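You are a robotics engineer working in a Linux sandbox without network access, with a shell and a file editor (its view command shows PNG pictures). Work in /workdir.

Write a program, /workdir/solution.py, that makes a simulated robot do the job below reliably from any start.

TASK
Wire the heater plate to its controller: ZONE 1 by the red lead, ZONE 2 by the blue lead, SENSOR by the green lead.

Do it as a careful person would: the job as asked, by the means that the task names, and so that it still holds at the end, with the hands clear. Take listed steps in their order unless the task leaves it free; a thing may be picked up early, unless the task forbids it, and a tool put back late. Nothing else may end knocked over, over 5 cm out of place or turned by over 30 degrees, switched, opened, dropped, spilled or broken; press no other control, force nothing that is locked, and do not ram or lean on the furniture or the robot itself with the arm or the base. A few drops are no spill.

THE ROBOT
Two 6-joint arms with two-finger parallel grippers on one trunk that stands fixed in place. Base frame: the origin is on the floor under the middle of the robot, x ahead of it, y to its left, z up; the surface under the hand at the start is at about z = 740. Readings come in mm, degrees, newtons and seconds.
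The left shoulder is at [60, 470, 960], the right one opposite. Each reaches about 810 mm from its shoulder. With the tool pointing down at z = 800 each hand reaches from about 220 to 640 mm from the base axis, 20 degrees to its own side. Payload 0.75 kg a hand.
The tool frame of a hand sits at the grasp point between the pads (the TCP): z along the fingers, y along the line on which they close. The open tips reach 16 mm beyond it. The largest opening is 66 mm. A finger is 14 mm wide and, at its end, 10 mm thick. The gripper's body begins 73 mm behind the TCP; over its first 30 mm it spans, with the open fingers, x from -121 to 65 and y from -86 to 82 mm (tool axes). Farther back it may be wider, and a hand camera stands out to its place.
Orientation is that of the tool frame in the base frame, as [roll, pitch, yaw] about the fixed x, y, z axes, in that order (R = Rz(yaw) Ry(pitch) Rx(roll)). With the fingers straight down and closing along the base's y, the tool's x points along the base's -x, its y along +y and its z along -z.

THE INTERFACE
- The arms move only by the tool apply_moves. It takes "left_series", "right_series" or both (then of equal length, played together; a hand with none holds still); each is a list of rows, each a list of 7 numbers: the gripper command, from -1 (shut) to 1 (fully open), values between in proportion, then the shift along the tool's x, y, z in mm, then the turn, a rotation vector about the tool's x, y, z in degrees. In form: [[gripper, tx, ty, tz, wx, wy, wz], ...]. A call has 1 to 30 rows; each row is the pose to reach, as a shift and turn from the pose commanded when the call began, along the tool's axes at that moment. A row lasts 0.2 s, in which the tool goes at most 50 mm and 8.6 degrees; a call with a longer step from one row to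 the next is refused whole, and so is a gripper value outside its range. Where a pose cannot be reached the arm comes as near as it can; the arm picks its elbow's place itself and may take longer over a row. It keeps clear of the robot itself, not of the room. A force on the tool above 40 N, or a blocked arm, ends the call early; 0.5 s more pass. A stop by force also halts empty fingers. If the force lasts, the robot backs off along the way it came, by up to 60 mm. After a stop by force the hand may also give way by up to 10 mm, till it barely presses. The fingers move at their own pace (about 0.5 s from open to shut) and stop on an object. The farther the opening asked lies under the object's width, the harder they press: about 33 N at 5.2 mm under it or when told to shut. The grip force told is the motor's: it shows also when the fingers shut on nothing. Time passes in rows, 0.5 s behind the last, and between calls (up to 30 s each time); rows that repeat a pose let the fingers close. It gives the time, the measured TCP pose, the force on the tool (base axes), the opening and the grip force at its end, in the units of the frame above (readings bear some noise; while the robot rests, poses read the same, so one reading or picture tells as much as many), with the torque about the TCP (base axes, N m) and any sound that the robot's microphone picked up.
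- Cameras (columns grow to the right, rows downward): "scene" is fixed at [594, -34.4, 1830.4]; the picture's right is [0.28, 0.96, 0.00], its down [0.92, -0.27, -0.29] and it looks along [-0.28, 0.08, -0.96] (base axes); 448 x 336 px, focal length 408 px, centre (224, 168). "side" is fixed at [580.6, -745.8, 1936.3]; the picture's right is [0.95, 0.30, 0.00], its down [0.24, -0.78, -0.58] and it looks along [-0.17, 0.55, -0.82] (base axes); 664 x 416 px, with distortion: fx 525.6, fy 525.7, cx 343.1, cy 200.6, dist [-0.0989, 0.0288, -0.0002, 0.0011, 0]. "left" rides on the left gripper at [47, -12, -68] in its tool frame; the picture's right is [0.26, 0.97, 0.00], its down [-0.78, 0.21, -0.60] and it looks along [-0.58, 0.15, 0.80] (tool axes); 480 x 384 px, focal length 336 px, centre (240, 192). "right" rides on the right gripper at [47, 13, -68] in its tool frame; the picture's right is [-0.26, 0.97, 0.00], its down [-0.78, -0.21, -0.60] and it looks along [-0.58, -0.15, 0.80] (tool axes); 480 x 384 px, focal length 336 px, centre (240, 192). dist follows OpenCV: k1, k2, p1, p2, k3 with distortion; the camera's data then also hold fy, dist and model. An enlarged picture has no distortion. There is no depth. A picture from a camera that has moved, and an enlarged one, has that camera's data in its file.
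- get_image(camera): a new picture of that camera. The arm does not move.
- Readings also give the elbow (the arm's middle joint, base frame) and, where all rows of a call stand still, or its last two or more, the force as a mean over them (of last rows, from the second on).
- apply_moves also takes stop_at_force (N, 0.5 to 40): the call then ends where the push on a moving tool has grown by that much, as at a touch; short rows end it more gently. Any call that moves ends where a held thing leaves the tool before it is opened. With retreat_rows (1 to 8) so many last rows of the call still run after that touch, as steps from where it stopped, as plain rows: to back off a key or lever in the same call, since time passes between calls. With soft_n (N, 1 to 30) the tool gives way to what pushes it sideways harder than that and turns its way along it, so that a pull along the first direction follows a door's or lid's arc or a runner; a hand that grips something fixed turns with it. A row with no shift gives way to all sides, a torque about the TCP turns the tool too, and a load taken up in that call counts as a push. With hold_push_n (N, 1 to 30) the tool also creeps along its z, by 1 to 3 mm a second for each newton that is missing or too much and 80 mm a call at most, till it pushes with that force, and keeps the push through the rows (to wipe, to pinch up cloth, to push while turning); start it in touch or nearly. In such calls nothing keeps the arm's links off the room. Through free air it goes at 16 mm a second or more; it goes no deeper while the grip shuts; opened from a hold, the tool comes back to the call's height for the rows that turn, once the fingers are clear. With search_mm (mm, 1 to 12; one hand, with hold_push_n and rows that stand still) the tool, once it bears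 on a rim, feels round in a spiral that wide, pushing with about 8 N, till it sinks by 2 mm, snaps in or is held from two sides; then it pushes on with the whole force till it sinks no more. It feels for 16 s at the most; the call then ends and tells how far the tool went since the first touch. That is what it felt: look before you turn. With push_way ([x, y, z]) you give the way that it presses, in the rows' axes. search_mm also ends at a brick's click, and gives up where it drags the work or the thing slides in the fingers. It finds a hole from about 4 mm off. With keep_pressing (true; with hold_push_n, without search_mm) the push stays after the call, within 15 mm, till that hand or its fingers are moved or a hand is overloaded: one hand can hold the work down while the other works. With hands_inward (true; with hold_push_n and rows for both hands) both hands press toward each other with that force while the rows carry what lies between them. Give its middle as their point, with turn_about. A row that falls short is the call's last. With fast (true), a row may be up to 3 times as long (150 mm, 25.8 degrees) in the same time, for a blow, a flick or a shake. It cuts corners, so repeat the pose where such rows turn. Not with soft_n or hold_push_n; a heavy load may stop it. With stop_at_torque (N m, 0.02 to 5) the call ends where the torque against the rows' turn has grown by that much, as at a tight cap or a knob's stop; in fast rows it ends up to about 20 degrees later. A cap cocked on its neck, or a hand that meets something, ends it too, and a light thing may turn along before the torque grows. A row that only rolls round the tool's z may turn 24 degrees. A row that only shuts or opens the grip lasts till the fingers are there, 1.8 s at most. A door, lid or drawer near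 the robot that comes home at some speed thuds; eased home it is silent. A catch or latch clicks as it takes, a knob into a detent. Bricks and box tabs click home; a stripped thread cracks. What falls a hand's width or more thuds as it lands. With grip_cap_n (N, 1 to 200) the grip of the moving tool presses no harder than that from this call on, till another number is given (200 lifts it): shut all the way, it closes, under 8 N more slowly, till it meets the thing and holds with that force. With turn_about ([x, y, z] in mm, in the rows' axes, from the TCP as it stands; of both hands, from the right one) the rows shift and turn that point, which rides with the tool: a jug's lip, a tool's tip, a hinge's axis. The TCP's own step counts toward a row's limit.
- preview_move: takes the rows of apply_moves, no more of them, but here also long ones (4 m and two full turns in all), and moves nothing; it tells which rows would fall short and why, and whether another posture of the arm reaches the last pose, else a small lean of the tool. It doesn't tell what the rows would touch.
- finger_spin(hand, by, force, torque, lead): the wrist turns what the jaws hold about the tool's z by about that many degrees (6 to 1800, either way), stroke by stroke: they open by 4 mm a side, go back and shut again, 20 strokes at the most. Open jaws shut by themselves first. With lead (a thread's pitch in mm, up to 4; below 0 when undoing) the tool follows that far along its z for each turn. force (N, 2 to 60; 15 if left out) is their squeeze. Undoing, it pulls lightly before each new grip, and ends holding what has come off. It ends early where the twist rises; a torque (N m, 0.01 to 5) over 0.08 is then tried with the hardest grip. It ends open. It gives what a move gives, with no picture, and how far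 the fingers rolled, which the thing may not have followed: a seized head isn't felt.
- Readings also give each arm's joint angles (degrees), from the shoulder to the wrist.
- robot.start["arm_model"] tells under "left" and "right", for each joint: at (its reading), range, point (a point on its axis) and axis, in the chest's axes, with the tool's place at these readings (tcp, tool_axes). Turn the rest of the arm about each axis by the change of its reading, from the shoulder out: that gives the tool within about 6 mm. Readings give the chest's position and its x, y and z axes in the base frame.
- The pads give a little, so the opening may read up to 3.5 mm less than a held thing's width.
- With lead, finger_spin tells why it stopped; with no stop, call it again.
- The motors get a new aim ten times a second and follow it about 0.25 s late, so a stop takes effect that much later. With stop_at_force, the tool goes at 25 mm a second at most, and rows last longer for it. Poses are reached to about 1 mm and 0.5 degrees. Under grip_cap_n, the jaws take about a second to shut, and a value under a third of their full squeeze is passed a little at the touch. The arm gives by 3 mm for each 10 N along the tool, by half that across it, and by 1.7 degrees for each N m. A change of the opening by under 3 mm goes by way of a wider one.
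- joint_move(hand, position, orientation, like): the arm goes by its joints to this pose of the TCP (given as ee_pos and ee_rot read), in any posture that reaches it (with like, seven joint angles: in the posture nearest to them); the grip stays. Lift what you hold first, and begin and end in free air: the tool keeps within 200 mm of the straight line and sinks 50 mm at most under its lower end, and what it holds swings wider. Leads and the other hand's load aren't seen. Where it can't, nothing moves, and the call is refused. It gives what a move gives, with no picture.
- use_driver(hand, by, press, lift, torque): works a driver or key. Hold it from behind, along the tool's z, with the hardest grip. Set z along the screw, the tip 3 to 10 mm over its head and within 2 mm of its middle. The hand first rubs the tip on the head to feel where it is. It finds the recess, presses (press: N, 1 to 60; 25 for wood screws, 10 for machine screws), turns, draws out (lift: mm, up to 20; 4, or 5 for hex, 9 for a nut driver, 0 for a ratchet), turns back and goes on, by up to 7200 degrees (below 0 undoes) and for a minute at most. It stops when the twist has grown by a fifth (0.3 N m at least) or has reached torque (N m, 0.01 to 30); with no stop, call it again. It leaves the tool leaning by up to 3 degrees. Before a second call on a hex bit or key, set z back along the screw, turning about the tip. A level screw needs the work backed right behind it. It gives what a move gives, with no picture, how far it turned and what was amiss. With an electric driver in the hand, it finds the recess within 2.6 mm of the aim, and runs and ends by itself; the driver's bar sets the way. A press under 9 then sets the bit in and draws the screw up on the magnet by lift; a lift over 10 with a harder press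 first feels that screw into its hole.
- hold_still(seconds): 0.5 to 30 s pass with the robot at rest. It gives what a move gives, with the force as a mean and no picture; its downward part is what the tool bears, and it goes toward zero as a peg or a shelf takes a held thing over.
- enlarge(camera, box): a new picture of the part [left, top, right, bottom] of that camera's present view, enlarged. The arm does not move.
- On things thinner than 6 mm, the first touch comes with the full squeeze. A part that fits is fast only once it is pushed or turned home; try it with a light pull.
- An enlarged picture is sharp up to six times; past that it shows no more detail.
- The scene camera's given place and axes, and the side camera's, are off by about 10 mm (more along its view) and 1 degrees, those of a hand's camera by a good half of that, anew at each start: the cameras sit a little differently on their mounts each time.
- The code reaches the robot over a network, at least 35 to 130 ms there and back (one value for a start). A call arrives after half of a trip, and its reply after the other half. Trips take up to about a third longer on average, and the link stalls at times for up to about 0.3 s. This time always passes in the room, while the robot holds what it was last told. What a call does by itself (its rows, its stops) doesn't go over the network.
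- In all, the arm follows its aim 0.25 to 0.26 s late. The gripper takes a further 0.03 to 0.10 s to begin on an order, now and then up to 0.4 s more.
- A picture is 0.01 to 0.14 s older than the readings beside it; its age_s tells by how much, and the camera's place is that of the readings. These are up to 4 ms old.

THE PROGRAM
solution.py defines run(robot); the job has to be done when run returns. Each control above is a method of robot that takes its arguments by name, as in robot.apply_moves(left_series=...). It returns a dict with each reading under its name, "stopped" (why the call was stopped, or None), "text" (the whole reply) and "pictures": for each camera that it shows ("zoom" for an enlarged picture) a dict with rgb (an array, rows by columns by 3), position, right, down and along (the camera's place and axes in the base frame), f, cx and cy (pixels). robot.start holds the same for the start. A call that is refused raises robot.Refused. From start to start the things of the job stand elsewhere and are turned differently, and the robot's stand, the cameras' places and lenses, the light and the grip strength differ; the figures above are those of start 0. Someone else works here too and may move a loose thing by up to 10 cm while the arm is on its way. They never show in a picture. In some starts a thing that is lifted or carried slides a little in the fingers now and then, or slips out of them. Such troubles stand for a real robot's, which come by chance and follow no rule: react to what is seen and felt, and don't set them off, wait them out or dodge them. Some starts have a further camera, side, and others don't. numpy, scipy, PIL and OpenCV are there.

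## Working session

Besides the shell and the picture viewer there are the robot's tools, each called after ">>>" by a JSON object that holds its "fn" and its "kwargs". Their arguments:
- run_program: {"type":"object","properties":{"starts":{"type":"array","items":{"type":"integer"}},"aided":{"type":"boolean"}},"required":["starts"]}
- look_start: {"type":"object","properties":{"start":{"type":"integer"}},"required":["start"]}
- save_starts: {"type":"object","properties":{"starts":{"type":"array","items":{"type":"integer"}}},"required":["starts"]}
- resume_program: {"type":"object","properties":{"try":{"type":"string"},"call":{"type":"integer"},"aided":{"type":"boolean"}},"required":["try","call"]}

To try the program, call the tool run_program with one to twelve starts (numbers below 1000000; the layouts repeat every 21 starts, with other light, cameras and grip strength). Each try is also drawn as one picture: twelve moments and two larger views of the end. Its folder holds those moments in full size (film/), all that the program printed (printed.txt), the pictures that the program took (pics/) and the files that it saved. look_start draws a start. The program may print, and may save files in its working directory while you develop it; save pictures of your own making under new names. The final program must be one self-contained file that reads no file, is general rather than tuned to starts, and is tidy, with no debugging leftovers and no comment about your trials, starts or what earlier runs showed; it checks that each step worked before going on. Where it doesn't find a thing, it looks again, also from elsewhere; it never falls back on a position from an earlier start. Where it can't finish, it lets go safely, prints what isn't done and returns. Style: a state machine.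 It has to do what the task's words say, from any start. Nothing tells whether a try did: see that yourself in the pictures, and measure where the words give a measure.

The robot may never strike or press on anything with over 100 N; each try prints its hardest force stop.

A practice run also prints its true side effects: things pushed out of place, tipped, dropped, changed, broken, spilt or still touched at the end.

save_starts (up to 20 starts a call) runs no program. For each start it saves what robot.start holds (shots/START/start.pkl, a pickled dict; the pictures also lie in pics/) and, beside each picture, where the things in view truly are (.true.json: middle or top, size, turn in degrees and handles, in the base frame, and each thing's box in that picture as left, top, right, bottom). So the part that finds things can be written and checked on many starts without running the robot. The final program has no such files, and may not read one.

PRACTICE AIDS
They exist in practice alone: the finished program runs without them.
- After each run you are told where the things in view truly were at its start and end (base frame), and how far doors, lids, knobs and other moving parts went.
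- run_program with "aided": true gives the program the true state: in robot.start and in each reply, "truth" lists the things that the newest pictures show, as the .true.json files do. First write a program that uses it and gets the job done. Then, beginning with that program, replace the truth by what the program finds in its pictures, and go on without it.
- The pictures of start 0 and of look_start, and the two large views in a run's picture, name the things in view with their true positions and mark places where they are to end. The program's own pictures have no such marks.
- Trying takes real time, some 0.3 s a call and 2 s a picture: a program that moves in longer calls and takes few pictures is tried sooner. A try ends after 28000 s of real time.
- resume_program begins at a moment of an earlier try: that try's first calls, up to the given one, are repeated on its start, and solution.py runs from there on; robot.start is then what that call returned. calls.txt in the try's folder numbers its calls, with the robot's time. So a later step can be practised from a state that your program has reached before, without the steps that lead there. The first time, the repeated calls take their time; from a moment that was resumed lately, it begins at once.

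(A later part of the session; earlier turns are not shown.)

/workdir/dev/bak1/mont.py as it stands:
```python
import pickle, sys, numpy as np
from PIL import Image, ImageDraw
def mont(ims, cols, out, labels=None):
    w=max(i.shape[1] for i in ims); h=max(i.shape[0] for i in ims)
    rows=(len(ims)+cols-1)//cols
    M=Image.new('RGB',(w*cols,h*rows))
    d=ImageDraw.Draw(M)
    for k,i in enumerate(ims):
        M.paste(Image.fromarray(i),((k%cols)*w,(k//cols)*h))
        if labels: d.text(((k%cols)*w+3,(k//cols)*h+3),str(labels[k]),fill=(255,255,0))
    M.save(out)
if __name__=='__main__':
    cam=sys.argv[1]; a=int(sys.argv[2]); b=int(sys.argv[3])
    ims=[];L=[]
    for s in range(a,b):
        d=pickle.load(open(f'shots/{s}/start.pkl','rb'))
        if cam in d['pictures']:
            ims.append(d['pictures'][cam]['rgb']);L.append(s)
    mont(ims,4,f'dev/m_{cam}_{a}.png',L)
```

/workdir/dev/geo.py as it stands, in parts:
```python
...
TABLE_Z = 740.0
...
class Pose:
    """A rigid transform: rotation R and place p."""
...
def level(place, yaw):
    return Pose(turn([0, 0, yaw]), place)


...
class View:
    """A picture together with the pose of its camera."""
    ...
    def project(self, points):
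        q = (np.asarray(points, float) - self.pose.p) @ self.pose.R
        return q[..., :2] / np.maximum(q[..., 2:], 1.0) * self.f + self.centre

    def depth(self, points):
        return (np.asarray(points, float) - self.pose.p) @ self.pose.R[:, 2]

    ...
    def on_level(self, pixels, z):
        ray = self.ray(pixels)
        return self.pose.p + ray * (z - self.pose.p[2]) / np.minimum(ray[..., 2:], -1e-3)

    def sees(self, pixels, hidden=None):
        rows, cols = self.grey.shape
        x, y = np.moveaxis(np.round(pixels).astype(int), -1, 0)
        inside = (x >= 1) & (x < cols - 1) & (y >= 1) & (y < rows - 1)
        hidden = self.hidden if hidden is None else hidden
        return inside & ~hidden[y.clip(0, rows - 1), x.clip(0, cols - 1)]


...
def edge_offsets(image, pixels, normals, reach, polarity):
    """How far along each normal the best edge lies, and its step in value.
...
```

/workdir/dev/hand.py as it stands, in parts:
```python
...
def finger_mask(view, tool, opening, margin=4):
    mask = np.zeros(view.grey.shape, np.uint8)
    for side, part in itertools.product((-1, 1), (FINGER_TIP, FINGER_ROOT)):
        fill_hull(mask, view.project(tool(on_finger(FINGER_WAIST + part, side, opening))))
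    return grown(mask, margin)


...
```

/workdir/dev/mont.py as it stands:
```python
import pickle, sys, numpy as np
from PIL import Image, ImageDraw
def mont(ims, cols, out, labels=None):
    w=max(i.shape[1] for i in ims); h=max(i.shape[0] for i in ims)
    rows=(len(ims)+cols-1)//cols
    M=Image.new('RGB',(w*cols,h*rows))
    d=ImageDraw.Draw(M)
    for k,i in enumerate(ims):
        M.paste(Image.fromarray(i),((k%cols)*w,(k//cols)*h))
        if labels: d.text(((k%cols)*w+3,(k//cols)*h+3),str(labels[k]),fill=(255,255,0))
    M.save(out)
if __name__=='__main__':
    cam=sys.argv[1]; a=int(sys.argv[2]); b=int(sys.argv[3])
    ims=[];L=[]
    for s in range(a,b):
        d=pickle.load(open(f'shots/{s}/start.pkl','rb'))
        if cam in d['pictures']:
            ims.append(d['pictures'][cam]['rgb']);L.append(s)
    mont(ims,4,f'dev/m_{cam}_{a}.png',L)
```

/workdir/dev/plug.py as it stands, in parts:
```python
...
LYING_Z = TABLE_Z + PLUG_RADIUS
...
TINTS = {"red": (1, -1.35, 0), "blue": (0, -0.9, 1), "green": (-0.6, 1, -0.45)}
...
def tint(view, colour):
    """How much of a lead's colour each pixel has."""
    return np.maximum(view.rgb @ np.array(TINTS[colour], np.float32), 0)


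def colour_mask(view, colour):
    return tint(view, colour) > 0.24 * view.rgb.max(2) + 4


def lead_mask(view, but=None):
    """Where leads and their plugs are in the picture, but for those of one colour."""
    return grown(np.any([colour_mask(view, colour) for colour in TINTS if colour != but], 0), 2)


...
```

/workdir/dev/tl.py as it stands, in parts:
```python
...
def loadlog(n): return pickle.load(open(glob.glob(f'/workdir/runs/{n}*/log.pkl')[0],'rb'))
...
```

```bash
cd /workdir/dev; cat face.py; ls /workdir/runs | tail -30; cat seg.sh pics.py tl.py an.py
```

```text
# A face's frame lies in its middle socket, with x into the device, y to the left and z up.
SOCKET_Z = TABLE_Z + 44.5
SOCKET_PITCH = 63.0
SOCKETS = np.array([(0, SOCKET_PITCH, 0), (0, 0, 0), (0, -SOCKET_PITCH, 0)])
DISC_RADIUS, RIM_RADIUS = 11.7, 14.35


class FaceModel:
    """The printed front of a device: its edges, and the look of one socket."""

    def __init__(self, dark, bottom, top):
        self.dark = dark
        parts = []
        angle = np.linspace(0, 2 * np.pi, 40, endpoint=False)
        radial = np.c_[0 * angle, np.cos(angle), np.sin(angle)]
        round_way = np.c_[0 * angle, -np.sin(angle), np.cos(angle)]

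        def add(points, tangents, outward, polarity):
            parts.append((points, tangents, np.broadcast_to(outward, points.shape), np.full(len(points), polarity)))

        for socket in SOCKETS:
            add(socket + DISC_RADIUS * radial, round_way, radial, 1)
            if dark:
                add(socket + RIM_RADIUS * radial, round_way, radial, -1)
                continue
            for side in (-1, 1):
                add(*line_points(socket + (0, side * 25.3, 43), socket + (0, side * 25.3, 64), 5), (0, side, 0), 1)
            for z, side in ((39.9, -1), (67.1, 1)):
                add(*line_points(socket + (0, -22, z), socket + (0, 22, z), 7), (0, 0, side), 1)
        for side in (-1, 1):
            add(*line_points((0, side * 99.8, bottom + 6), (0, side * 99.8, top - 6), 12), (0, side, 0), 0)
        add(*line_points((0, -92, bottom), (0, 92, bottom), 24), (0, 0, -1), 1 if dark else -1)
        self.points, self.tangents, self.outward, self.polarity = (np.concatenate(x) for x in zip(*parts))

        radius = np.hypot(*np.meshgrid(np.arange(-18, 19), np.arange(-18, 19)))
        shades = (0, 1, 0.1) if dark else (0, 0.7, 1)
        look = np.select([radius < DISC_RADIUS, radius < RIM_RADIUS], shades[:2], shades[2])
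        self.socket_look = cv2.GaussianBlur(look.astype(np.float32), (0, 0), 1.2)


def face_edges(view, model, pose):
    return image_normals(view, pose(model.points), model.tangents @ pose.R.T, model.outward @ pose.R.T)


def fit_face(view, model, guess, prior, covariance, reaches, noise=1.0):
    """A face's pose, its covariance, and how many of the edge points in view agree, of how many."""
    hidden = view.hidden | lead_mask(view)

    def match(pose, reach):
        pixels, normals = face_edges(view, model, pose)
        offsets, strength = edge_offsets(view.grey, pixels, normals, reach, model.polarity)
        found = pixels + offsets[:, None] * normals
        good = view.sees(pixels, hidden) & view.sees(found, hidden) & (strength > 2 + 0.06 * sample(view.grey, found))
        yield view, model.points[good], normals[good], found[good]

    pose, covariance, agreeing = fit_pose(guess, match, prior, covariance, reaches, noise)
    return pose, covariance, agreeing, view.sees(view.project(pose(model.points)), hidden).sum()


def track_face(view, model, prior, covariance):
    """As fit_face, for a face that is known to about a centimetre."""
    hidden = view.hidden | lead_mask(view)
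    blurred = cv2.GaussianBlur(np.log(view.grey + 10), (0, 0), 1.5)
    _, normals = face_edges(view, model, prior)
    span = np.linspace(-3, 3, 21) * np.sqrt(np.trace(covariance[:3, :3]) / 3).clip(1.5, 5)
    shifts = np.array(list(itertools.product(span, span, [0]))) @ view.pose.R.T
    pixels = view.project(prior(model.points) + shifts[:, None])
    step = (sample(blurred, pixels + 2.5 * normals) - sample(blurred, pixels - 2.5 * normals)) * model.polarity
    guess = prior.moved(shifts[(np.clip(step, -0.5, 0.5) * view.sees(pixels, hidden)).sum(1).argmax()])
    return fit_face(view, model, guess, prior, covariance, (6, 4, 3, 2), noise=2.5)


def flatten(view, pose, ys, zs):
    """The picture as it lies on the plane x = 0 of pose, seen from the front, and where it is in view."""
    y, z = np.meshgrid(ys, zs)
    world = pose(np.stack([0 * y, y, z], -1))
    pixels = view.project(world).astype(np.float32)
    image = cv2.remap(view.grey, pixels, None, cv2.INTER_LINEAR, borderMode=cv2.BORDER_REPLICATE)
    return image, view.sees(pixels) & (view.depth(world) > 30)


def socket_candidates(view, model):
    """Places that look like a socket, as (likeness, place, yaw), best first."""
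    found = []
    for yaw, distance in itertools.product((-30, -15, 0, 15, 30), 110 * 1.11 ** np.arange(17)):
        plane = level((*view.pose.p[:2], SOCKET_Z), yaw) @ Pose(p=(distance, 0, 0))
        ys = np.arange(0.9 * distance + 20, -0.9 * distance - 20, -1.0)
        zs = np.arange(32 + 0.12 * distance, -32 - 0.12 * distance, -1.0)
        image, seen = flatten(view, plane, ys, zs)
        likeness = cv2.matchTemplate(image, model.socket_look, cv2.TM_CCOEFF_NORMED)
        contrast = cv2.matchTemplate(image, model.socket_look, cv2.TM_CCOEFF)
        likeness *= seen[18:-18, 18:-18] & (contrast > 800)
        peaks = (likeness > 0.5) & (likeness == cv2.dilate(likeness, np.ones((15, 15))))
        for row, col in zip(*np.nonzero(peaks)):
            found.append((likeness[row, col], plane((0, ys[col + 18], zs[row + 18])), yaw))
    distinct = []
    for candidate in sorted(found, key=lambda c: -c[0]):
        pixel = view.project(candidate[1])
        if all(np.linalg.norm(pixel - view.project(c[1])) > 12 for c in distinct):
            distinct.append(candidate)
    return distinct[:8]


def pose_from_sockets(view, start, slots, pixels):
    """A nearly upright face whose sockets of these slots lie at these pixels."""
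    def match(pose, reach):
        for normal in np.eye(2):
            yield view, SOCKETS[slots], np.tile(normal, (len(slots), 1)), pixels

    return fit_pose(start, match, start, variances(15, 15, 15, 3, 3, 15), (40, 20, 6))[0]


def find_face(view, model):
    """The pose of the face, wherever it is in the view, or None."""
    candidates = socket_candidates(view, model)
    guesses = []
    for (_, place, yaw), slot in itertools.product(candidates[:4], range(3)):
        start = level(place, yaw) @ Pose(p=-SOCKETS[slot])
        slots, pixels = [slot], [view.project(place)]
        for other in set(range(3)) - {slot}:
            expected = view.project(start(SOCKETS[other]))
            misses = [np.linalg.norm(view.project(c[1]) - expected) for c in candidates]
            if min(misses) < 0.4 * np.linalg.norm(expected - pixels[0]) / abs(other - slot):
                slots.append(other)
                pixels.append(view.project(candidates[np.argmin(misses)][1]))
        guesses.append(pose_from_sockets(view, start, slots, np.array(pixels)))
    best, most = None, 0
    for guess in guesses:
        size = view.f / view.depth(guess.p)
        prior = level((*guess.p[:2], SOCKET_Z), guess.yaw)
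        reaches = np.maximum(np.array([5, 4, 3, 2, 1, 0]) * size, 2)
        pose, _, agreeing, seen = fit_face(view, model, guess, prior, variances(40, 40, 20, 4, 4, 20), reaches)
        if agreeing > max(most, 70, 0.6 * seen) and pose.R[2, 2] > np.cos(np.radians(12)):
            best, most = pose, agreeing
    return best


GLYPH_WIDTHS = {"Z": 61, "O": 78, "N": 72, "E": 67, "S": 67, "R": 72, " ": 28, "1": 56, "2": 56}


def lettering(text):
    """A word in bold capitals, light on dark."""
    cells = []
    for letter in text:
        cell = np.zeros((72, GLYPH_WIDTHS[letter]), np.float32)
        if letter != " ":
            ink = cv2.putText(np.zeros((160, 160), np.uint8), letter, (20, 130), cv2.FONT_HERSHEY_SIMPLEX, 4, 255, 14)
            x, y, width, height = cv2.boundingRect(ink)
            drawn = cell[:, 5:-18] if letter == "1" else cell[:, 5:-5]
            drawn[:] = cv2.resize(ink[y:y + height, x:x + width], drawn.shape[::-1], interpolation=cv2.INTER_AREA)
        if letter == "1":
            cell[-11:, 6:-3] = 255
        cells.append(cell)
    return np.pad(np.hstack(cells), ((14, 14), (0, 0)))


def read_labels(view, model, face, labels):
    """The socket that bears each label, or None if the print isn't clear."""
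    looks = [[cv2.GaussianBlur(cv2.resize(word, size, interpolation=cv2.INTER_AREA), (0, 0), 1.2)
              for size in itertools.product(range(121, 140, 3), (30, 35))] for word in map(lettering, labels)]
    likeness = np.zeros((len(labels), len(SOCKETS)))
    for slot, socket in enumerate(SOCKETS):
        image, seen = flatten(view, face @ Pose(p=socket), np.arange(31, -31, -0.4), np.arange(36, 15, -0.4))
        if seen.mean() > 0.9:
            image = image if model.dark else -image
            likeness[:, slot] = [max(cv2.matchTemplate(image, look, cv2.TM_CCOEFF_NORMED).max() for look in sizes)
                                 for sizes in looks]
    rows = np.arange(len(labels))
    second, best = sorted(itertools.permutations(rows), key=lambda slots: likeness[rows, slots].sum())[-2:]
    margin = likeness[rows, best].sum() - likeness[rows, second].sum()
    return SOCKETS[list(best)] if likeness[rows, best].min() > 0.55 and margin > 0.04 else None
017_start12
017_start16
017_start17
017_start18
017_start20
017_start3
017_start4
017_start5
018_start10
018_start11
018_start13
018_start14
018_start15
018_start17
018_start19
018_start4
018_start8
018_start9
019_start11
019_start19
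019_start21
019_start22
019_start23
019_start24
019_start25
019_start26
019_start27
019_start36
019_start38
019_start9
#!/bin/sh
cat /workdir/runs/$1/log.txt | sed -E 's/ +/ /g; s/\[ /[/g; s/heater plate/H/; s/controller/C/; s/ True//; s/ err .*(off)/ \1/; s/ err .*$//; s/array//; s/np.float64//; s/ call [0-9]+//' | cut -c1-140 | sed -n "/#$2 /,/#$3 /p" | grep -v -E "^LOCATE|^CHOOSE|!!|^RELEASE|^VERIFY|^PLAN|^DESCEND [0-9]+s$|^GRIP"
import sys; from tl import *
L=loadlog(sys.argv[1]); pics={d['n']:(h,d) for k,h,d in L if k=='pic'}
want=[]
for a in sys.argv[3:]:
    if '-' in a: lo,hi=a.split('-'); want+=range(int(lo),int(hi)+1)
    else: want.append(int(a))
want=[n for n in want if n in pics]
mont([(255*(pics[n][1]['picture']['rgb']/255.)**0.8).astype(np.uint8) for n in want],int(sys.argv[2]),'/workdir/dev/v.png',['%d %s %s'%(n,pics[n][0],pics[n][1]['state']) for n in want])
# offline helpers
import pickle, sys, glob, json
sys.path.insert(0,'/workdir/dev')
for f in ('geo','hand','plug','face','kin'):
    try: exec(compile(open(f'/workdir/dev/{f}.py').read(),f'/workdir/dev/{f}.py','exec'))
    except FileNotFoundError: pass
from mont import mont
np.set_printoptions(precision=2, suppress=True, linewidth=200)
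def campose(P):
    R=np.array([P['right'],P['down'],P['along']]).T
    return Pose(Rotation.from_matrix(R).as_matrix(),P['position'])
def toolpose(st,h): return Pose(Rotation.from_euler('xyz',st[h+'_ee_rot'],degrees=True).as_matrix(),st[h+'_ee_pos'])
def loadlog(n): return pickle.load(open(glob.glob(f'/workdir/runs/{n}*/log.pkl')[0],'rb'))
def dots(im,px,c,s=1):
    for p in px:
        if abs(p).max()<3000: cv2.circle(im,tuple(int(v) for v in np.round(((p+.5)*s-.5)*16)),12,c,-1,cv2.LINE_AA,4)
def draw_plug(im,v,pose,s=1):
    for o,c in ((BARREL,(255,255,0)),(BOOT,(0,255,255)),(PIN,(255,0,255))):
        dots(im,v.project(pose(silhouette(v,pose,o,50)[0])),c,s)
MODEL0=json.loads([l for l in open('/workdir/runs/003_start0/printed.txt') if l.startswith('{"left"')][0])
CH={h:Chain(MODEL0[h],Pose(p=(0,0,960))) for h in MODEL0}
def joints(r,h): return np.delete(np.array(r[h+'_joint angles']),2)
"""anomalies of runs: an.py 017"""
import sys,glob,re
for f in sorted(glob.glob(f'/workdir/runs/{sys.argv[1]}*/log.txt')):
    out=[];job='';last=None
    L=[re.sub(r' +',' ',l.rstrip()).replace('[ ','[').replace('heater plate','H').replace('controller','C') for l in open(f)]
    pic=0;st='';prev=''
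    for l in L:
        m=re.match(r' #(\d+)',l)
        if m: pic=int(m.group(1))
        if re.match('[A-Z_]+ ',l): prev,st=st,l.split()[0]
        if l.startswith('PLAN'):
            j=' '.join(l.split()[4:])
            if j!=job: job=j; out.append(f'\n  [{j} #{pic+1}]')
        if l.startswith(('SEARCH','SET_DOWN','RECOVER','CAP','Traceback')): out.append(f'{st}@{pic}')
        elif l.startswith('DESCEND') and '(' in l: out.append('wedge@%d'%pic)
        elif l.startswith('PUSH'): out.append('push')
        elif l.startswith('HOVER'): out.append('h('+' '.join(l.split()[4:9]).replace('[','').replace(']','').replace('left','L').replace('right','R')+')')
        elif l.startswith('CHOOSE') and prev=='LOCATE': out.append('NOTLOCATED@%d'%pic)
        elif ' False' in l and 'face' not in l: out.append(f'{l.split()[1]}?{st.lower()}@{pic}')
        elif l.startswith(' heard'):
            if 'thud' in l: out.append('THUD')
            if 'stopped' in l or 'left the' in l: out.append(('F40' if 'force' in l else 'SLIP' if 'held' in l or 'left the' in l else 'STOP:'+l[:90])+':'+st.lower())
            if 'snap' in l: out.append('snap')
        elif l.startswith(' width') and not 15<float(l.split()[1])<20: out.append('W'+l.split()[1])
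    print(f.split('/')[-2],' '.join(out))
```

```bash
cd /workdir/dev; grep -v '^   off' ../runs/019_start22/log.txt | cut -c1-220 | head -150
```

```text
CALIBRATE 0s call 0
  mount [ 47.7 -17.2 -70.3] [ 0.5 -0.4 -0.6] 0.97
  mount [ 49.1  10.3 -61.2] [-0.1  0.   0.1] 0.95
READ_FACES 9s call 2
  #0 face True 195/202 [563.5 122.2 784.5] -10.6 err [0.4 1.1 3.7] [ 6.4  0.9 -5. ]
  #1 face True 270/280 [ 590.7 -199.4  784.5] -12.9 err [-0.2  0.4  5.8] [ 1.5 -1.9 -1.2]
SURVEY 20s call 7
  #2 loose {'r': [(522, -216, -57)], 'b': [(348, -219, -54)], 'g': [(299, -298, -46)]}
  #3 loose {'g': [(302, -295, -46)]}
  mount [ 49.1  10.3 -61.2] [-0.  0. -0.] 0.95
  #4 loose {'r': [(607, 305, 41)], 'b': [(417, 313, 43)], 'g': [(288, 241, 51)]}
  #5 loose {'r': [(589, 308, 42)], 'b': [(402, 317, 43)], 'g': [(267, 239, 51), (267, 239, 51)]}
  mount [ 47.9 -17.  -70.3] [ 0.1 -0.1  0. ] 1.0
CHOOSE 38s call 16
PLAN 38s call 16 red controller 
LOCATE 38s call 16
  #6 loose {'r': [(588, 347, 38)]}
PLAN 47s call 18 red controller 
HOVER 47s call 18 left [ 22   0 -12   0] None
  #7 plug True [606.7 299.2 753.6] y34.9 t1.8 miss [-63.   57.3  86.7] T[591. 303. 749.] y41 t0
PLAN 57s call 22 red controller 
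HOVER 57s call 22 left [ 10   0 -12 180] (array([440., 210.]), 28)
  #8 plug False [606.7 299.2 753.6] y34.9 t1.8 miss [42.1 21.5 87.3] T[591. 303. 749.] y41 t0
PLAN 68s call 25 red controller 
LOCATE 68s call 25
  #9 loose {'r': [(592, 344, 39)]}
PLAN 74s call 28 red controller 
HOVER 74s call 28 left [ 16   0 -12   0] None
  #10 plug True [602.8 300.  751.5] y35.6 t1.9 miss [-48.1  56.3  88.8] T[591. 303. 749.] y41 t0
PLAN 84s call 32 red controller 
HOVER 84s call 32 left [ 10   0 -12 180] (array([440., 210.]), 28)
  #11 plug True [576.5 320.9 741.1] y35.2 t0.6 miss [ 49.1 -13.2 101.2] T[591. 303. 749.] y41 t0
PLAN 95s call 35 red controller 
HOVER 95s call 35 left [  4   0 -12   0] (array([440., 210.]), 28)
  #12 plug True [597.7 299.2 748.7] y36.2 t1.1 miss [-34.   51.   89.9] T[591. 303. 749.] y41 t0
PLAN 104s call 38 red controller 
HOVER 104s call 38 left [ 16   0 -12 180] (array([440., 210.]), 28)
  #13 plug True [576.5 320.  740.6] y34.7 t0.6 miss [ 54.5 -10.3  92.8] T[591. 303. 749.] y41 t0
PLAN 115s call 41 red controller 
CHOOSE 115s call 41
PLAN 115s call 41 red heater plate 
LOCATE 115s call 41
  #14 loose {'r': [(516, -242, -57)]}
PLAN 132s call 45 red heater plate 
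HOVER 132s call 45 right [34  0  0  0] None
  #15 plug True [ 498.  -238.8  744.3] y-59.0 t-1.5 miss [-81.4  12.   77.4] T[ 506. -236.  749.] y-59 t0
DESCEND 136s call 48
  #16 plug True [ 499.6 -236.1  748.4] y-59.3 t-1.1 miss [-11.7  -1.7  29.7] T[ 506. -236.  749.] y-59 t0
  #17 plug True [ 499.9 -236.5  749.3] y-59.4 t-1.3 miss [-0.5 -0.4 11.4] T[ 506. -236.  749.] y-59 t0
  #18 plug True [ 500.3 -236.5  749.7] y-59.5 t-1.5 miss [ 0.3 -0.   0.2] T[ 506. -236.  749.] y-59 t0
GRIP 142s call 55
  width 17.6
  #19 held True 17.6 [-0.1 -0.2 -0.1] [-0.   0.1 -0.1] q0.69 T[ 506. -236.  794.] y-60 t0
CARRY 144s call 58
  #20 held True 17.6 [ 0.2 -0.4 -0.3] [-0.   0.2 -0.4] q0.66 T[ 515. -243.  854.] y-13 t0
  #20 face True 156/170 [ 590.9 -198.8  784.5] -12.4 err [-0.7  1.   3. ] [ 1.4 -1.6 -2.1]
ALIGN 147s call 60 0 D424 [ 35.5  24.  102.5 -39.6  35.8  77.9]
  #21 held True 17.6 [ 0.3 -0.3  0.3] [ 0.  -0.8 -0.3] q0.77 T[ 534. -250.  782.] y-12 t0
  #21 face True 70/72 [ 590.8 -199.4  784.5] -12.8 err [-0.8  2.3  1.4] [ 1.6 -1.5 -1.9] off [-19.3   0.2  -2.7]
  #22 held True 17.6 [ 0.2 -0.2  0.4] [ 0.  -0.9 -0.1] q0.76 T[ 546. -254.  784.] y-13 t-1
  #22 face True 63/67 [ 590.7 -199.4  784.5] -12.8 err [-1.   2.3  1.8] [ 1.5 -1.4 -1.9] off [-6.2 -1.  -0.6]
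  #23 held True 17.6 [ 0.1 -0.2  0.4] [ 0.  -0.8 -0.1] q0.77 T[ 548. -253.  785.] y-13 t-1
  #23 face True 76/79 [ 590.7 -199.3  784.5] -12.8 err [-0.9  2.2  1.6] [ 1.5 -1.3 -1.9] off [-4.6  1.1  0.6]
  #24 held True 17.6 [ 0.1 -0.3  0.4] [ 0.  -0.8 -0.2] q0.76 T[ 548. -254.  784.] y-13 t-1
  #24 face True 67/70 [ 590.6 -199.4  784.5] -12.8 err [-0.9  2.7  1.8] [ 1.5 -1.3 -1.9] off [-4.1  0.1 -1.2]
  #25 held True 17.6 [ 0.2 -0.2  0.4] [ 0.  -0.8 -0. ] q0.75 T[ 547. -254.  785.] y-13 t-1
  #25 face True 75/78 [ 590.6 -199.4  784.5] -12.9 err [-1.1  2.6  1.7] [ 1.5 -1.2 -1.9] off [-5.9 -0.5  0.7]
PUSH 159s call 70
  heard snap 
RELEASE 167s call 79
VERIFY 169s call 81
  #26 face True 118/120 [ 590.6 -199.5  784.5] -12.9 err [-0.6  1.1  2.6] [ 1.5 -1.4 -1.9]
  #26 socket red True [-1.8  0.2  0.9] q0.67 T[ 563. -257.  785.] y-13 t0
CHOOSE 169s call 82
SEARCH 169s call 82 red controller 
  #27 loose {'b': [(403, 314, 43)]}
  #28 loose {'r': [(587, 249, 48)], 'b': [(418, 312, 44)], 'g': [(289, 240, 51)]}
CHOOSE 182s call 88
PLAN 182s call 88 red controller 
CHOOSE 182s call 88
SEARCH 182s call 88 red controller 
  #29 loose {'b': [(403, 316, 43)], 'g': [(268, 239, 51)]}
  #30 loose {'r': [(588, 249, 48)], 'b': [(418, 312, 43)], 'g': [(289, 240, 51)]}
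CHOOSE 187s call 92
PLAN 187s call 92 red controller 
CHOOSE 187s call 92
SEARCH 187s call 92 red controller 
  #31 loose {'b': [(401, 315, 43)]}
  #32 loose {'r': [(588, 249, 48)], 'b': [(418, 312, 43)], 'g': [(289, 240, 51)]}
CHOOSE 193s call 96
PLAN 193s call 96 red controller 
CHOOSE 193s call 96
SEARCH 193s call 96 red controller 
  #33 loose {'b': [(403, 316, 43)], 'g': [(268, 239, 51), (268, 239, 51)]}
  #34 loose {'r': [(587, 250, 48)], 'b': [(418, 313, 43)], 'g': [(288, 241, 51)]}
CHOOSE 199s call 100
PLAN 199s call 100 red controller 
CHOOSE 199s call 100
SEARCH 199s call 100 red controller 
  #35 loose {'b': [(403, 315, 43)], 'g': [(268, 237, 51)]}
  #36 loose {'r': [(588, 249, 48)], 'b': [(418, 312, 43)], 'g': [(289, 240, 51)]}
CHOOSE 205s call 104
PLAN 205s call 104 red controller 
CHOOSE 205s call 104
SEARCH 205s call 104 red controller 
  #37 loose {'b': [(402, 315, 43)], 'g': [(267, 238, 51), (267, 238, 51)]}
  #38 loose {'r': [(587, 250, 48)], 'b': [(418, 313, 44)], 'g': [(288, 241, 51)]}
CHOOSE 211s call 108
PLAN 211s call 108 red controller 
CHOOSE 211s call 108
SEARCH 211s call 108 red controller 
  #39 loose {'b': [(402, 315, 43)], 'g': [(267, 238, 51)]}
  #40 loose {'r': [(588, 249, 48)], 'b': [(419, 312, 43)], 'g': [(289, 240, 51)]}
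CHOOSE 216s call 112
PLAN 216s call 112 red controller 
CHOOSE 216s call 112
SEARCH 216s call 112 red controller 
  #41 loose {'b': [(402, 315, 43)]}
  #42 loose {'r': [(587, 249, 48)], 'b': [(418, 312, 43)], 'g': [(288, 240, 51)]}
CHOOSE 222s call 116
PLAN 222s call 116 red controller 
CHOOSE 222s call 116
SEARCH 222s call 116 red controller 
  #43 loose {'b': [(402, 315, 43)], 'g': [(268, 238, 51), (268, 238, 51)]}
  #44 loose {'r': [(588, 249, 48)], 'b': [(418, 312, 43)], 'g': [(289, 241, 51)]}
CHOOSE 228s call 120
PLAN 228s call 120 red controller 
CHOOSE 228s call 120
SEARCH 228s call 120 red controller 
  #45 loose {'b': [(402, 315, 43)]}
  #46 loose {'r': [(588, 249, 48)], 'b': [(418, 312, 43)], 'g': [(289, 240, 51)]}
CHOOSE 234s call 124
PLAN 234s call 124 red controller 
CHOOSE 234s call 124
SEARCH 234s call 124 red controller 
  #47 loose {'b': [(403, 316, 43)], 'g': [(269, 238, 51), (269, 238, 51)]}
  #48 loose {'r': [(588, 250, 48)], 'b': [(418, 313, 43)], 'g': [(289, 240, 51)]}
CHOOSE 240s call 128
PLAN 240s call 128 red controller 
CHOOSE 240s call 128
PLAN 240s call 128 blue controller 
LOCATE 240s call 128
  #49 loose {'b': [(435, 325, 40)]}
PLAN 245s call 130 blue controller 
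HOVER 245s call 130 left [28  0  0  0] None
  #50 plug True [426.6 312.4 757.9] y36.7 t1.7 miss [-69.4  -3.4  73.6] T[399. 310. 749.] y43 t0
DESCEND 250s call 133
  #51 plug True [417.6 316.2 757. ] y36.8 t0.5 miss [-5.3 -9.2 35.7] T[399. 310. 749.] y43 t0
  #52 plug True [413.7 314.8 757.2] y35.6 t3.3 miss [ 4.8  1.  12.9] T[399. 310. 749.] y43 t0
  #53 plug True [414.7 314.1 757.6] y35.6 t2.9 miss [ 0.3 -1.1 -0.4] T[399. 310. 749.] y43 t0
```

```bash
cd /workdir/dev; mkdir -p bak3; cp *.py bak3/; python3 pics.py 019_start22 3 15 16 17 18 28 5
```

```text
(no output)
```

View /workdir/dev/v.png

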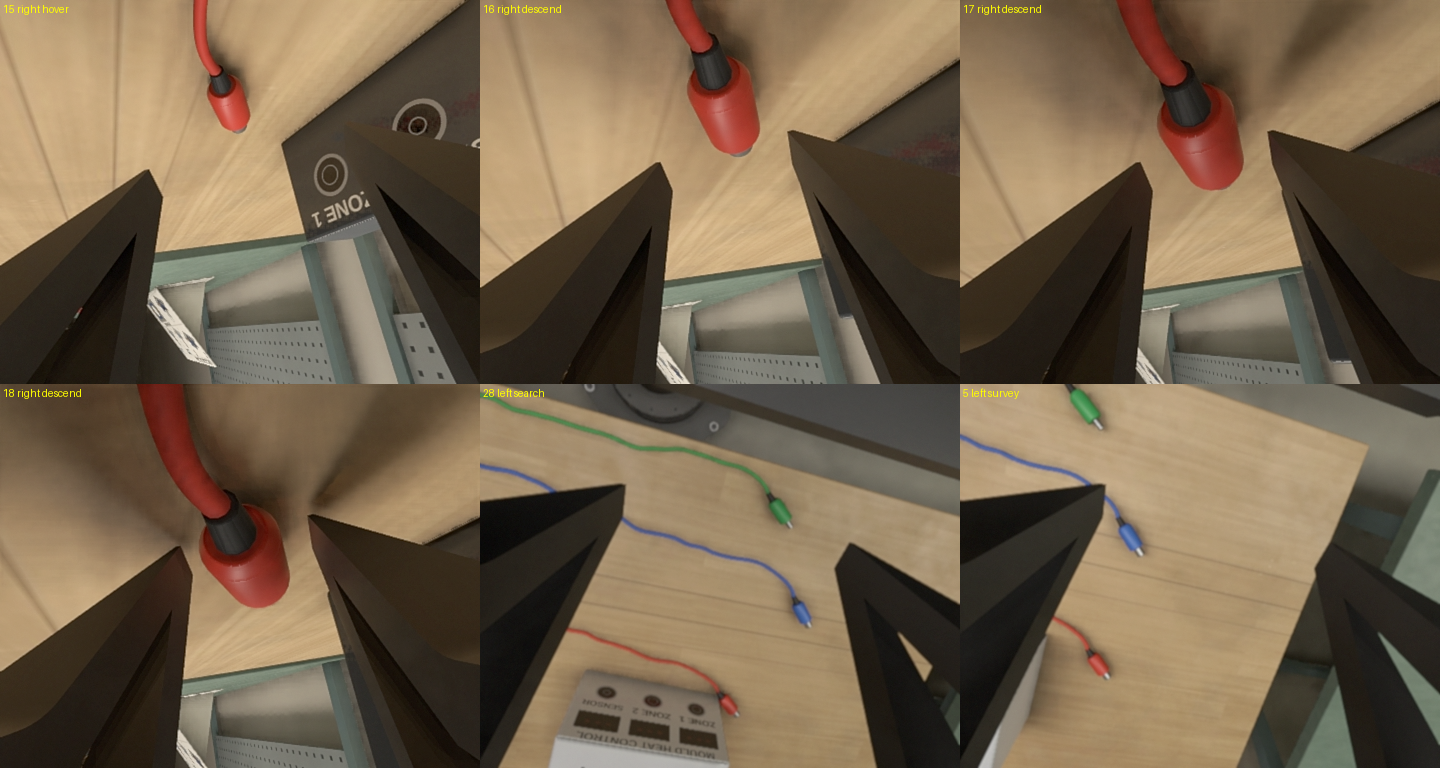

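```bash
cd /workdir/dev; cat > lr.py <<'E'
from tl import *
res=[]
for run in ('019_start22','019_start9','019_start19','019_start25','019_start27'):
    L=loadlog(run); pics=[d for k,h,d in L if k=='pic']
    for a,d in zip(pics,pics[1:]):
        if a['state']=='descend' and d['state']=='descend' and a['opening']>25:
            v=View(a['picture'],Pose(*a['tool'])@Pose(*a['mount'])); plug=Pose(*d['plug']); c=a['colour']
            im=tint(v,c); out=[]
            for x in (-49,-54):
                # width across the picture at that place
                p=plug((x,0,0)); px=v.project(p)
                if not v.sees(px): continue
                m=colour_mask(v,c); pts=np.argwhere(m)[:,::-1]; near=pts[np.linalg.norm(pts-px,axis=1)<6*v.f/v.depth(p)]
                if len(near)<30: continue
                mid=near.mean(0); 
                best=1e9
                for ang in np.radians(np.arange(0,180,3)):
                    n=np.array([[np.cos(ang),np.sin(ang)]]); r=3.5*v.f/v.depth(p)
                    o1,s1=edge_offsets(im,mid[None]+r*n,n,6,-1); o2,s2=edge_offsets(im,mid[None]-r*n,-n,6,-1)
                    if s1[0]>10 and s2[0]>10: best=min(best,(2*r+o1[0]+o2[0])*v.depth(p)/v.f)
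                out.append(best)
            if out and max(out)<20: res.append((c,v.depth(p),*out[:1]))
for c in TINTS: 
    r=np.array([x[1:] for x in res if x[0]==c]); print(c,len(r),np.median(r[:,1]),r[:,1].std())
E
python3 lr.py; grep -m3 -o '"name": "[a-z ]*lead[^}]*}' ../shots/0/pics/*scene*.true.json | head; python3 -c "
import json,glob
f=glob.glob('/workdir/shots/0/**/*scene*.true.json',recursive=True)[0]; d=json.load(open(f)); print(str(d)[:2500])"
```

```text
red 19 5.142895412900174 0.20407717837130898
blue 19 5.141642206397276 0.08632399575055837
green 18 5.119138950396033 0.08478986718471021
"name": "red lead", "centre": [464.0, 121.0, 744.0], "corners": [[456.0, -129.0, 748.0], [461.0, -133.0, 749.0], [511.0, 370.0, 749.0], [506.0, 367.0, 748.0]], "top_z": 749.0, "box": [183, 205, 373, 247]}
"name": "blue lead", "centre": [299.0, 73.0, 744.0], "corners": [[320.0, 322.0, 748.0], [313.0, -176.0, 748.0], [318.0, -180.0, 749.0], [325.0, 326.0, 749.0]], "top_z": 749.0, "box": [153, 156, 288, 200]}
"name": "green lead", "centre": [353.0, -79.0, 748.0], "corners": [[340.0, -327.0, 748.0], [345.0, -332.0, 749.0], [416.0, 169.0, 749.0], [410.0, 166.0, 748.0]], "top_z": 760.0, "box": [100, 193, 288, 225]}
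{'time_s': 0.0, 'things': [{'name': 'red lead', 'centre': [464.0, 121.0, 744.0], 'corners': [[456.0, -129.0, 748.0], [461.0, -133.0, 749.0], [511.0, 370.0, 749.0], [506.0, 367.0, 748.0]], 'top_z': 749.0, 'box': [183, 205, 373, 247]}, {'name': 'red plug', 'centre': [530.0, 389.0, 749.0], 'size': [19.0, 19.0, 56.0], 'yaw': -46.0, 'tilt': 90, 'foot_top_z': [740.0, 759.0], 'box': [372, 211, 393, 224]}, {'name': 'red plug', 'centre': [475.0, -154.0, 749.0], 'size': [19.0, 19.0, 56.0], 'yaw': -146.0, 'tilt': 90, 'foot_top_z': [740.0, 759.0], 'box': [168, 246, 185, 264]}, {'name': 'blue lead', 'centre': [299.0, 73.0, 744.0], 'corners': [[320.0, 322.0, 748.0], [313.0, -176.0, 748.0], [318.0, -180.0, 749.0], [325.0, 326.0, 749.0]], 'top_z': 749.0, 'box': [153, 156, 288, 200]}, {'name': 'blue plug', 'centre': [342.0, 346.0, 749.0], 'size': [19.0, 19.0, 56.0], 'yaw': -41.0, 'tilt': 90, 'foot_top_z': [740.0, 759.0], 'box': [339, 152, 352, 162]}, {'name': 'blue plug', 'centre': [335.0, -200.0, 749.0], 'size': [19.0, 19.0, 56.0], 'yaw': -141.0, 'tilt': 90, 'foot_top_z': [740.0, 759.0], 'box': [140, 199, 154, 217]}, {'name': 'green lead', 'centre': [353.0, -79.0, 748.0], 'corners': [[340.0, -327.0, 748.0], [345.0, -332.0, 749.0], [416.0, 169.0, 749.0], [410.0, 166.0, 748.0]], 'top_z': 760.0, 'box': [100, 193, 288, 225]}, {'name': 'green plug', 'centre': [435.0, 186.0, 749.0], 'size': [19.0, 19.0, 56.0], 'yaw': -48.0, 'tilt': 90, 'foot_top_z': [740.0, 759.0], 'box': [287, 197, 307, 210]}, {'name': 'green plug', 'centre': [358.0, -354.0, 749.0], 'size': [19.0, 19.0, 56.0], 'yaw': -148.0, 'tilt': 90, 'foot_top_z': [740.0, 759.0], 'box': [84, 224, 101, 241]}, {'name': 'heat controller', 'centre': [583.0, 199.0, 805.0], 'size': [200.0, 150.0, 130.0], 'yaw': -78.0, 'tilt': 0, 'foot_top_z': [740.0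, 870.0], 'box': [273, 205, 386, 305]}]}
```

```bash
cd /workdir/dev; cat >> plug.py <<'E'


def find_lead_pieces(view, colour):
    """Level poses along a lead, either way round, wherever it runs straight and clear of plugs and other leads."""
    own, others = (view.on_level(np.argwhere(mask & ~view.hidden)[:, ::-1], TABLE_Z)[:, :2]
                   for mask in (colour_mask(view, colour), lead_mask(view, colour)))
    own, pieces = np.unique(own.round(), axis=0), []
    for seed in 20 * np.unique((own[np.abs(own).max(1) < 800] / 20).round(), axis=0):
        near = own[np.linalg.norm(own - seed, axis=1) < 30]
        if len(near) < 20 or np.any(np.linalg.norm(others - near.mean(0), axis=1) < 28):
            continue
        (across, along), ((_, dx), (_, dy)) = np.linalg.eigh(np.cov(near.T))
        if across < 3.3 ** 2 and along > 13 ** 2:
            pieces += [level((*near.mean(0), LYING_Z), np.degrees(np.arctan2(dy, dx)) + half) for half in (0, 180)]
    return pieces
E
cat > t30.py <<'E'
from tl import *
import time
ims=[];names=[]
for run,ns in (('019_start22',(2,4,5,28,15,7)),('019_start26',(50,52,81,82,83,84))):
    L=loadlog(run); pics={d['n']:d for k,h,d in L if k=='pic'}
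    for n in ns:
        a=pics[n]; v=View(a['picture'],Pose(*a['tool'])@Pose(*a['mount'])); v.hidden=finger_mask(v,Pose(*a['tool']),a['opening'])
        im=a['picture']['rgb'].copy(); t=time.time()
        for c in TINTS:
            for p in find_lead_pieces(v,c)[::2]:
                q=v.project(p([(-10,0,-9.5),(10,0,-9.5)])).astype(int); cv2.line(im,tuple(q[0].tolist()),tuple(q[1].tolist()),(255,255,0),2)
        ims.append(im); names.append('%s %d %.2fs'%(run,n,time.time()-t))
mont(ims,4,'v.png',names)
E
python3 t30.py
```

```text
(no output)
```

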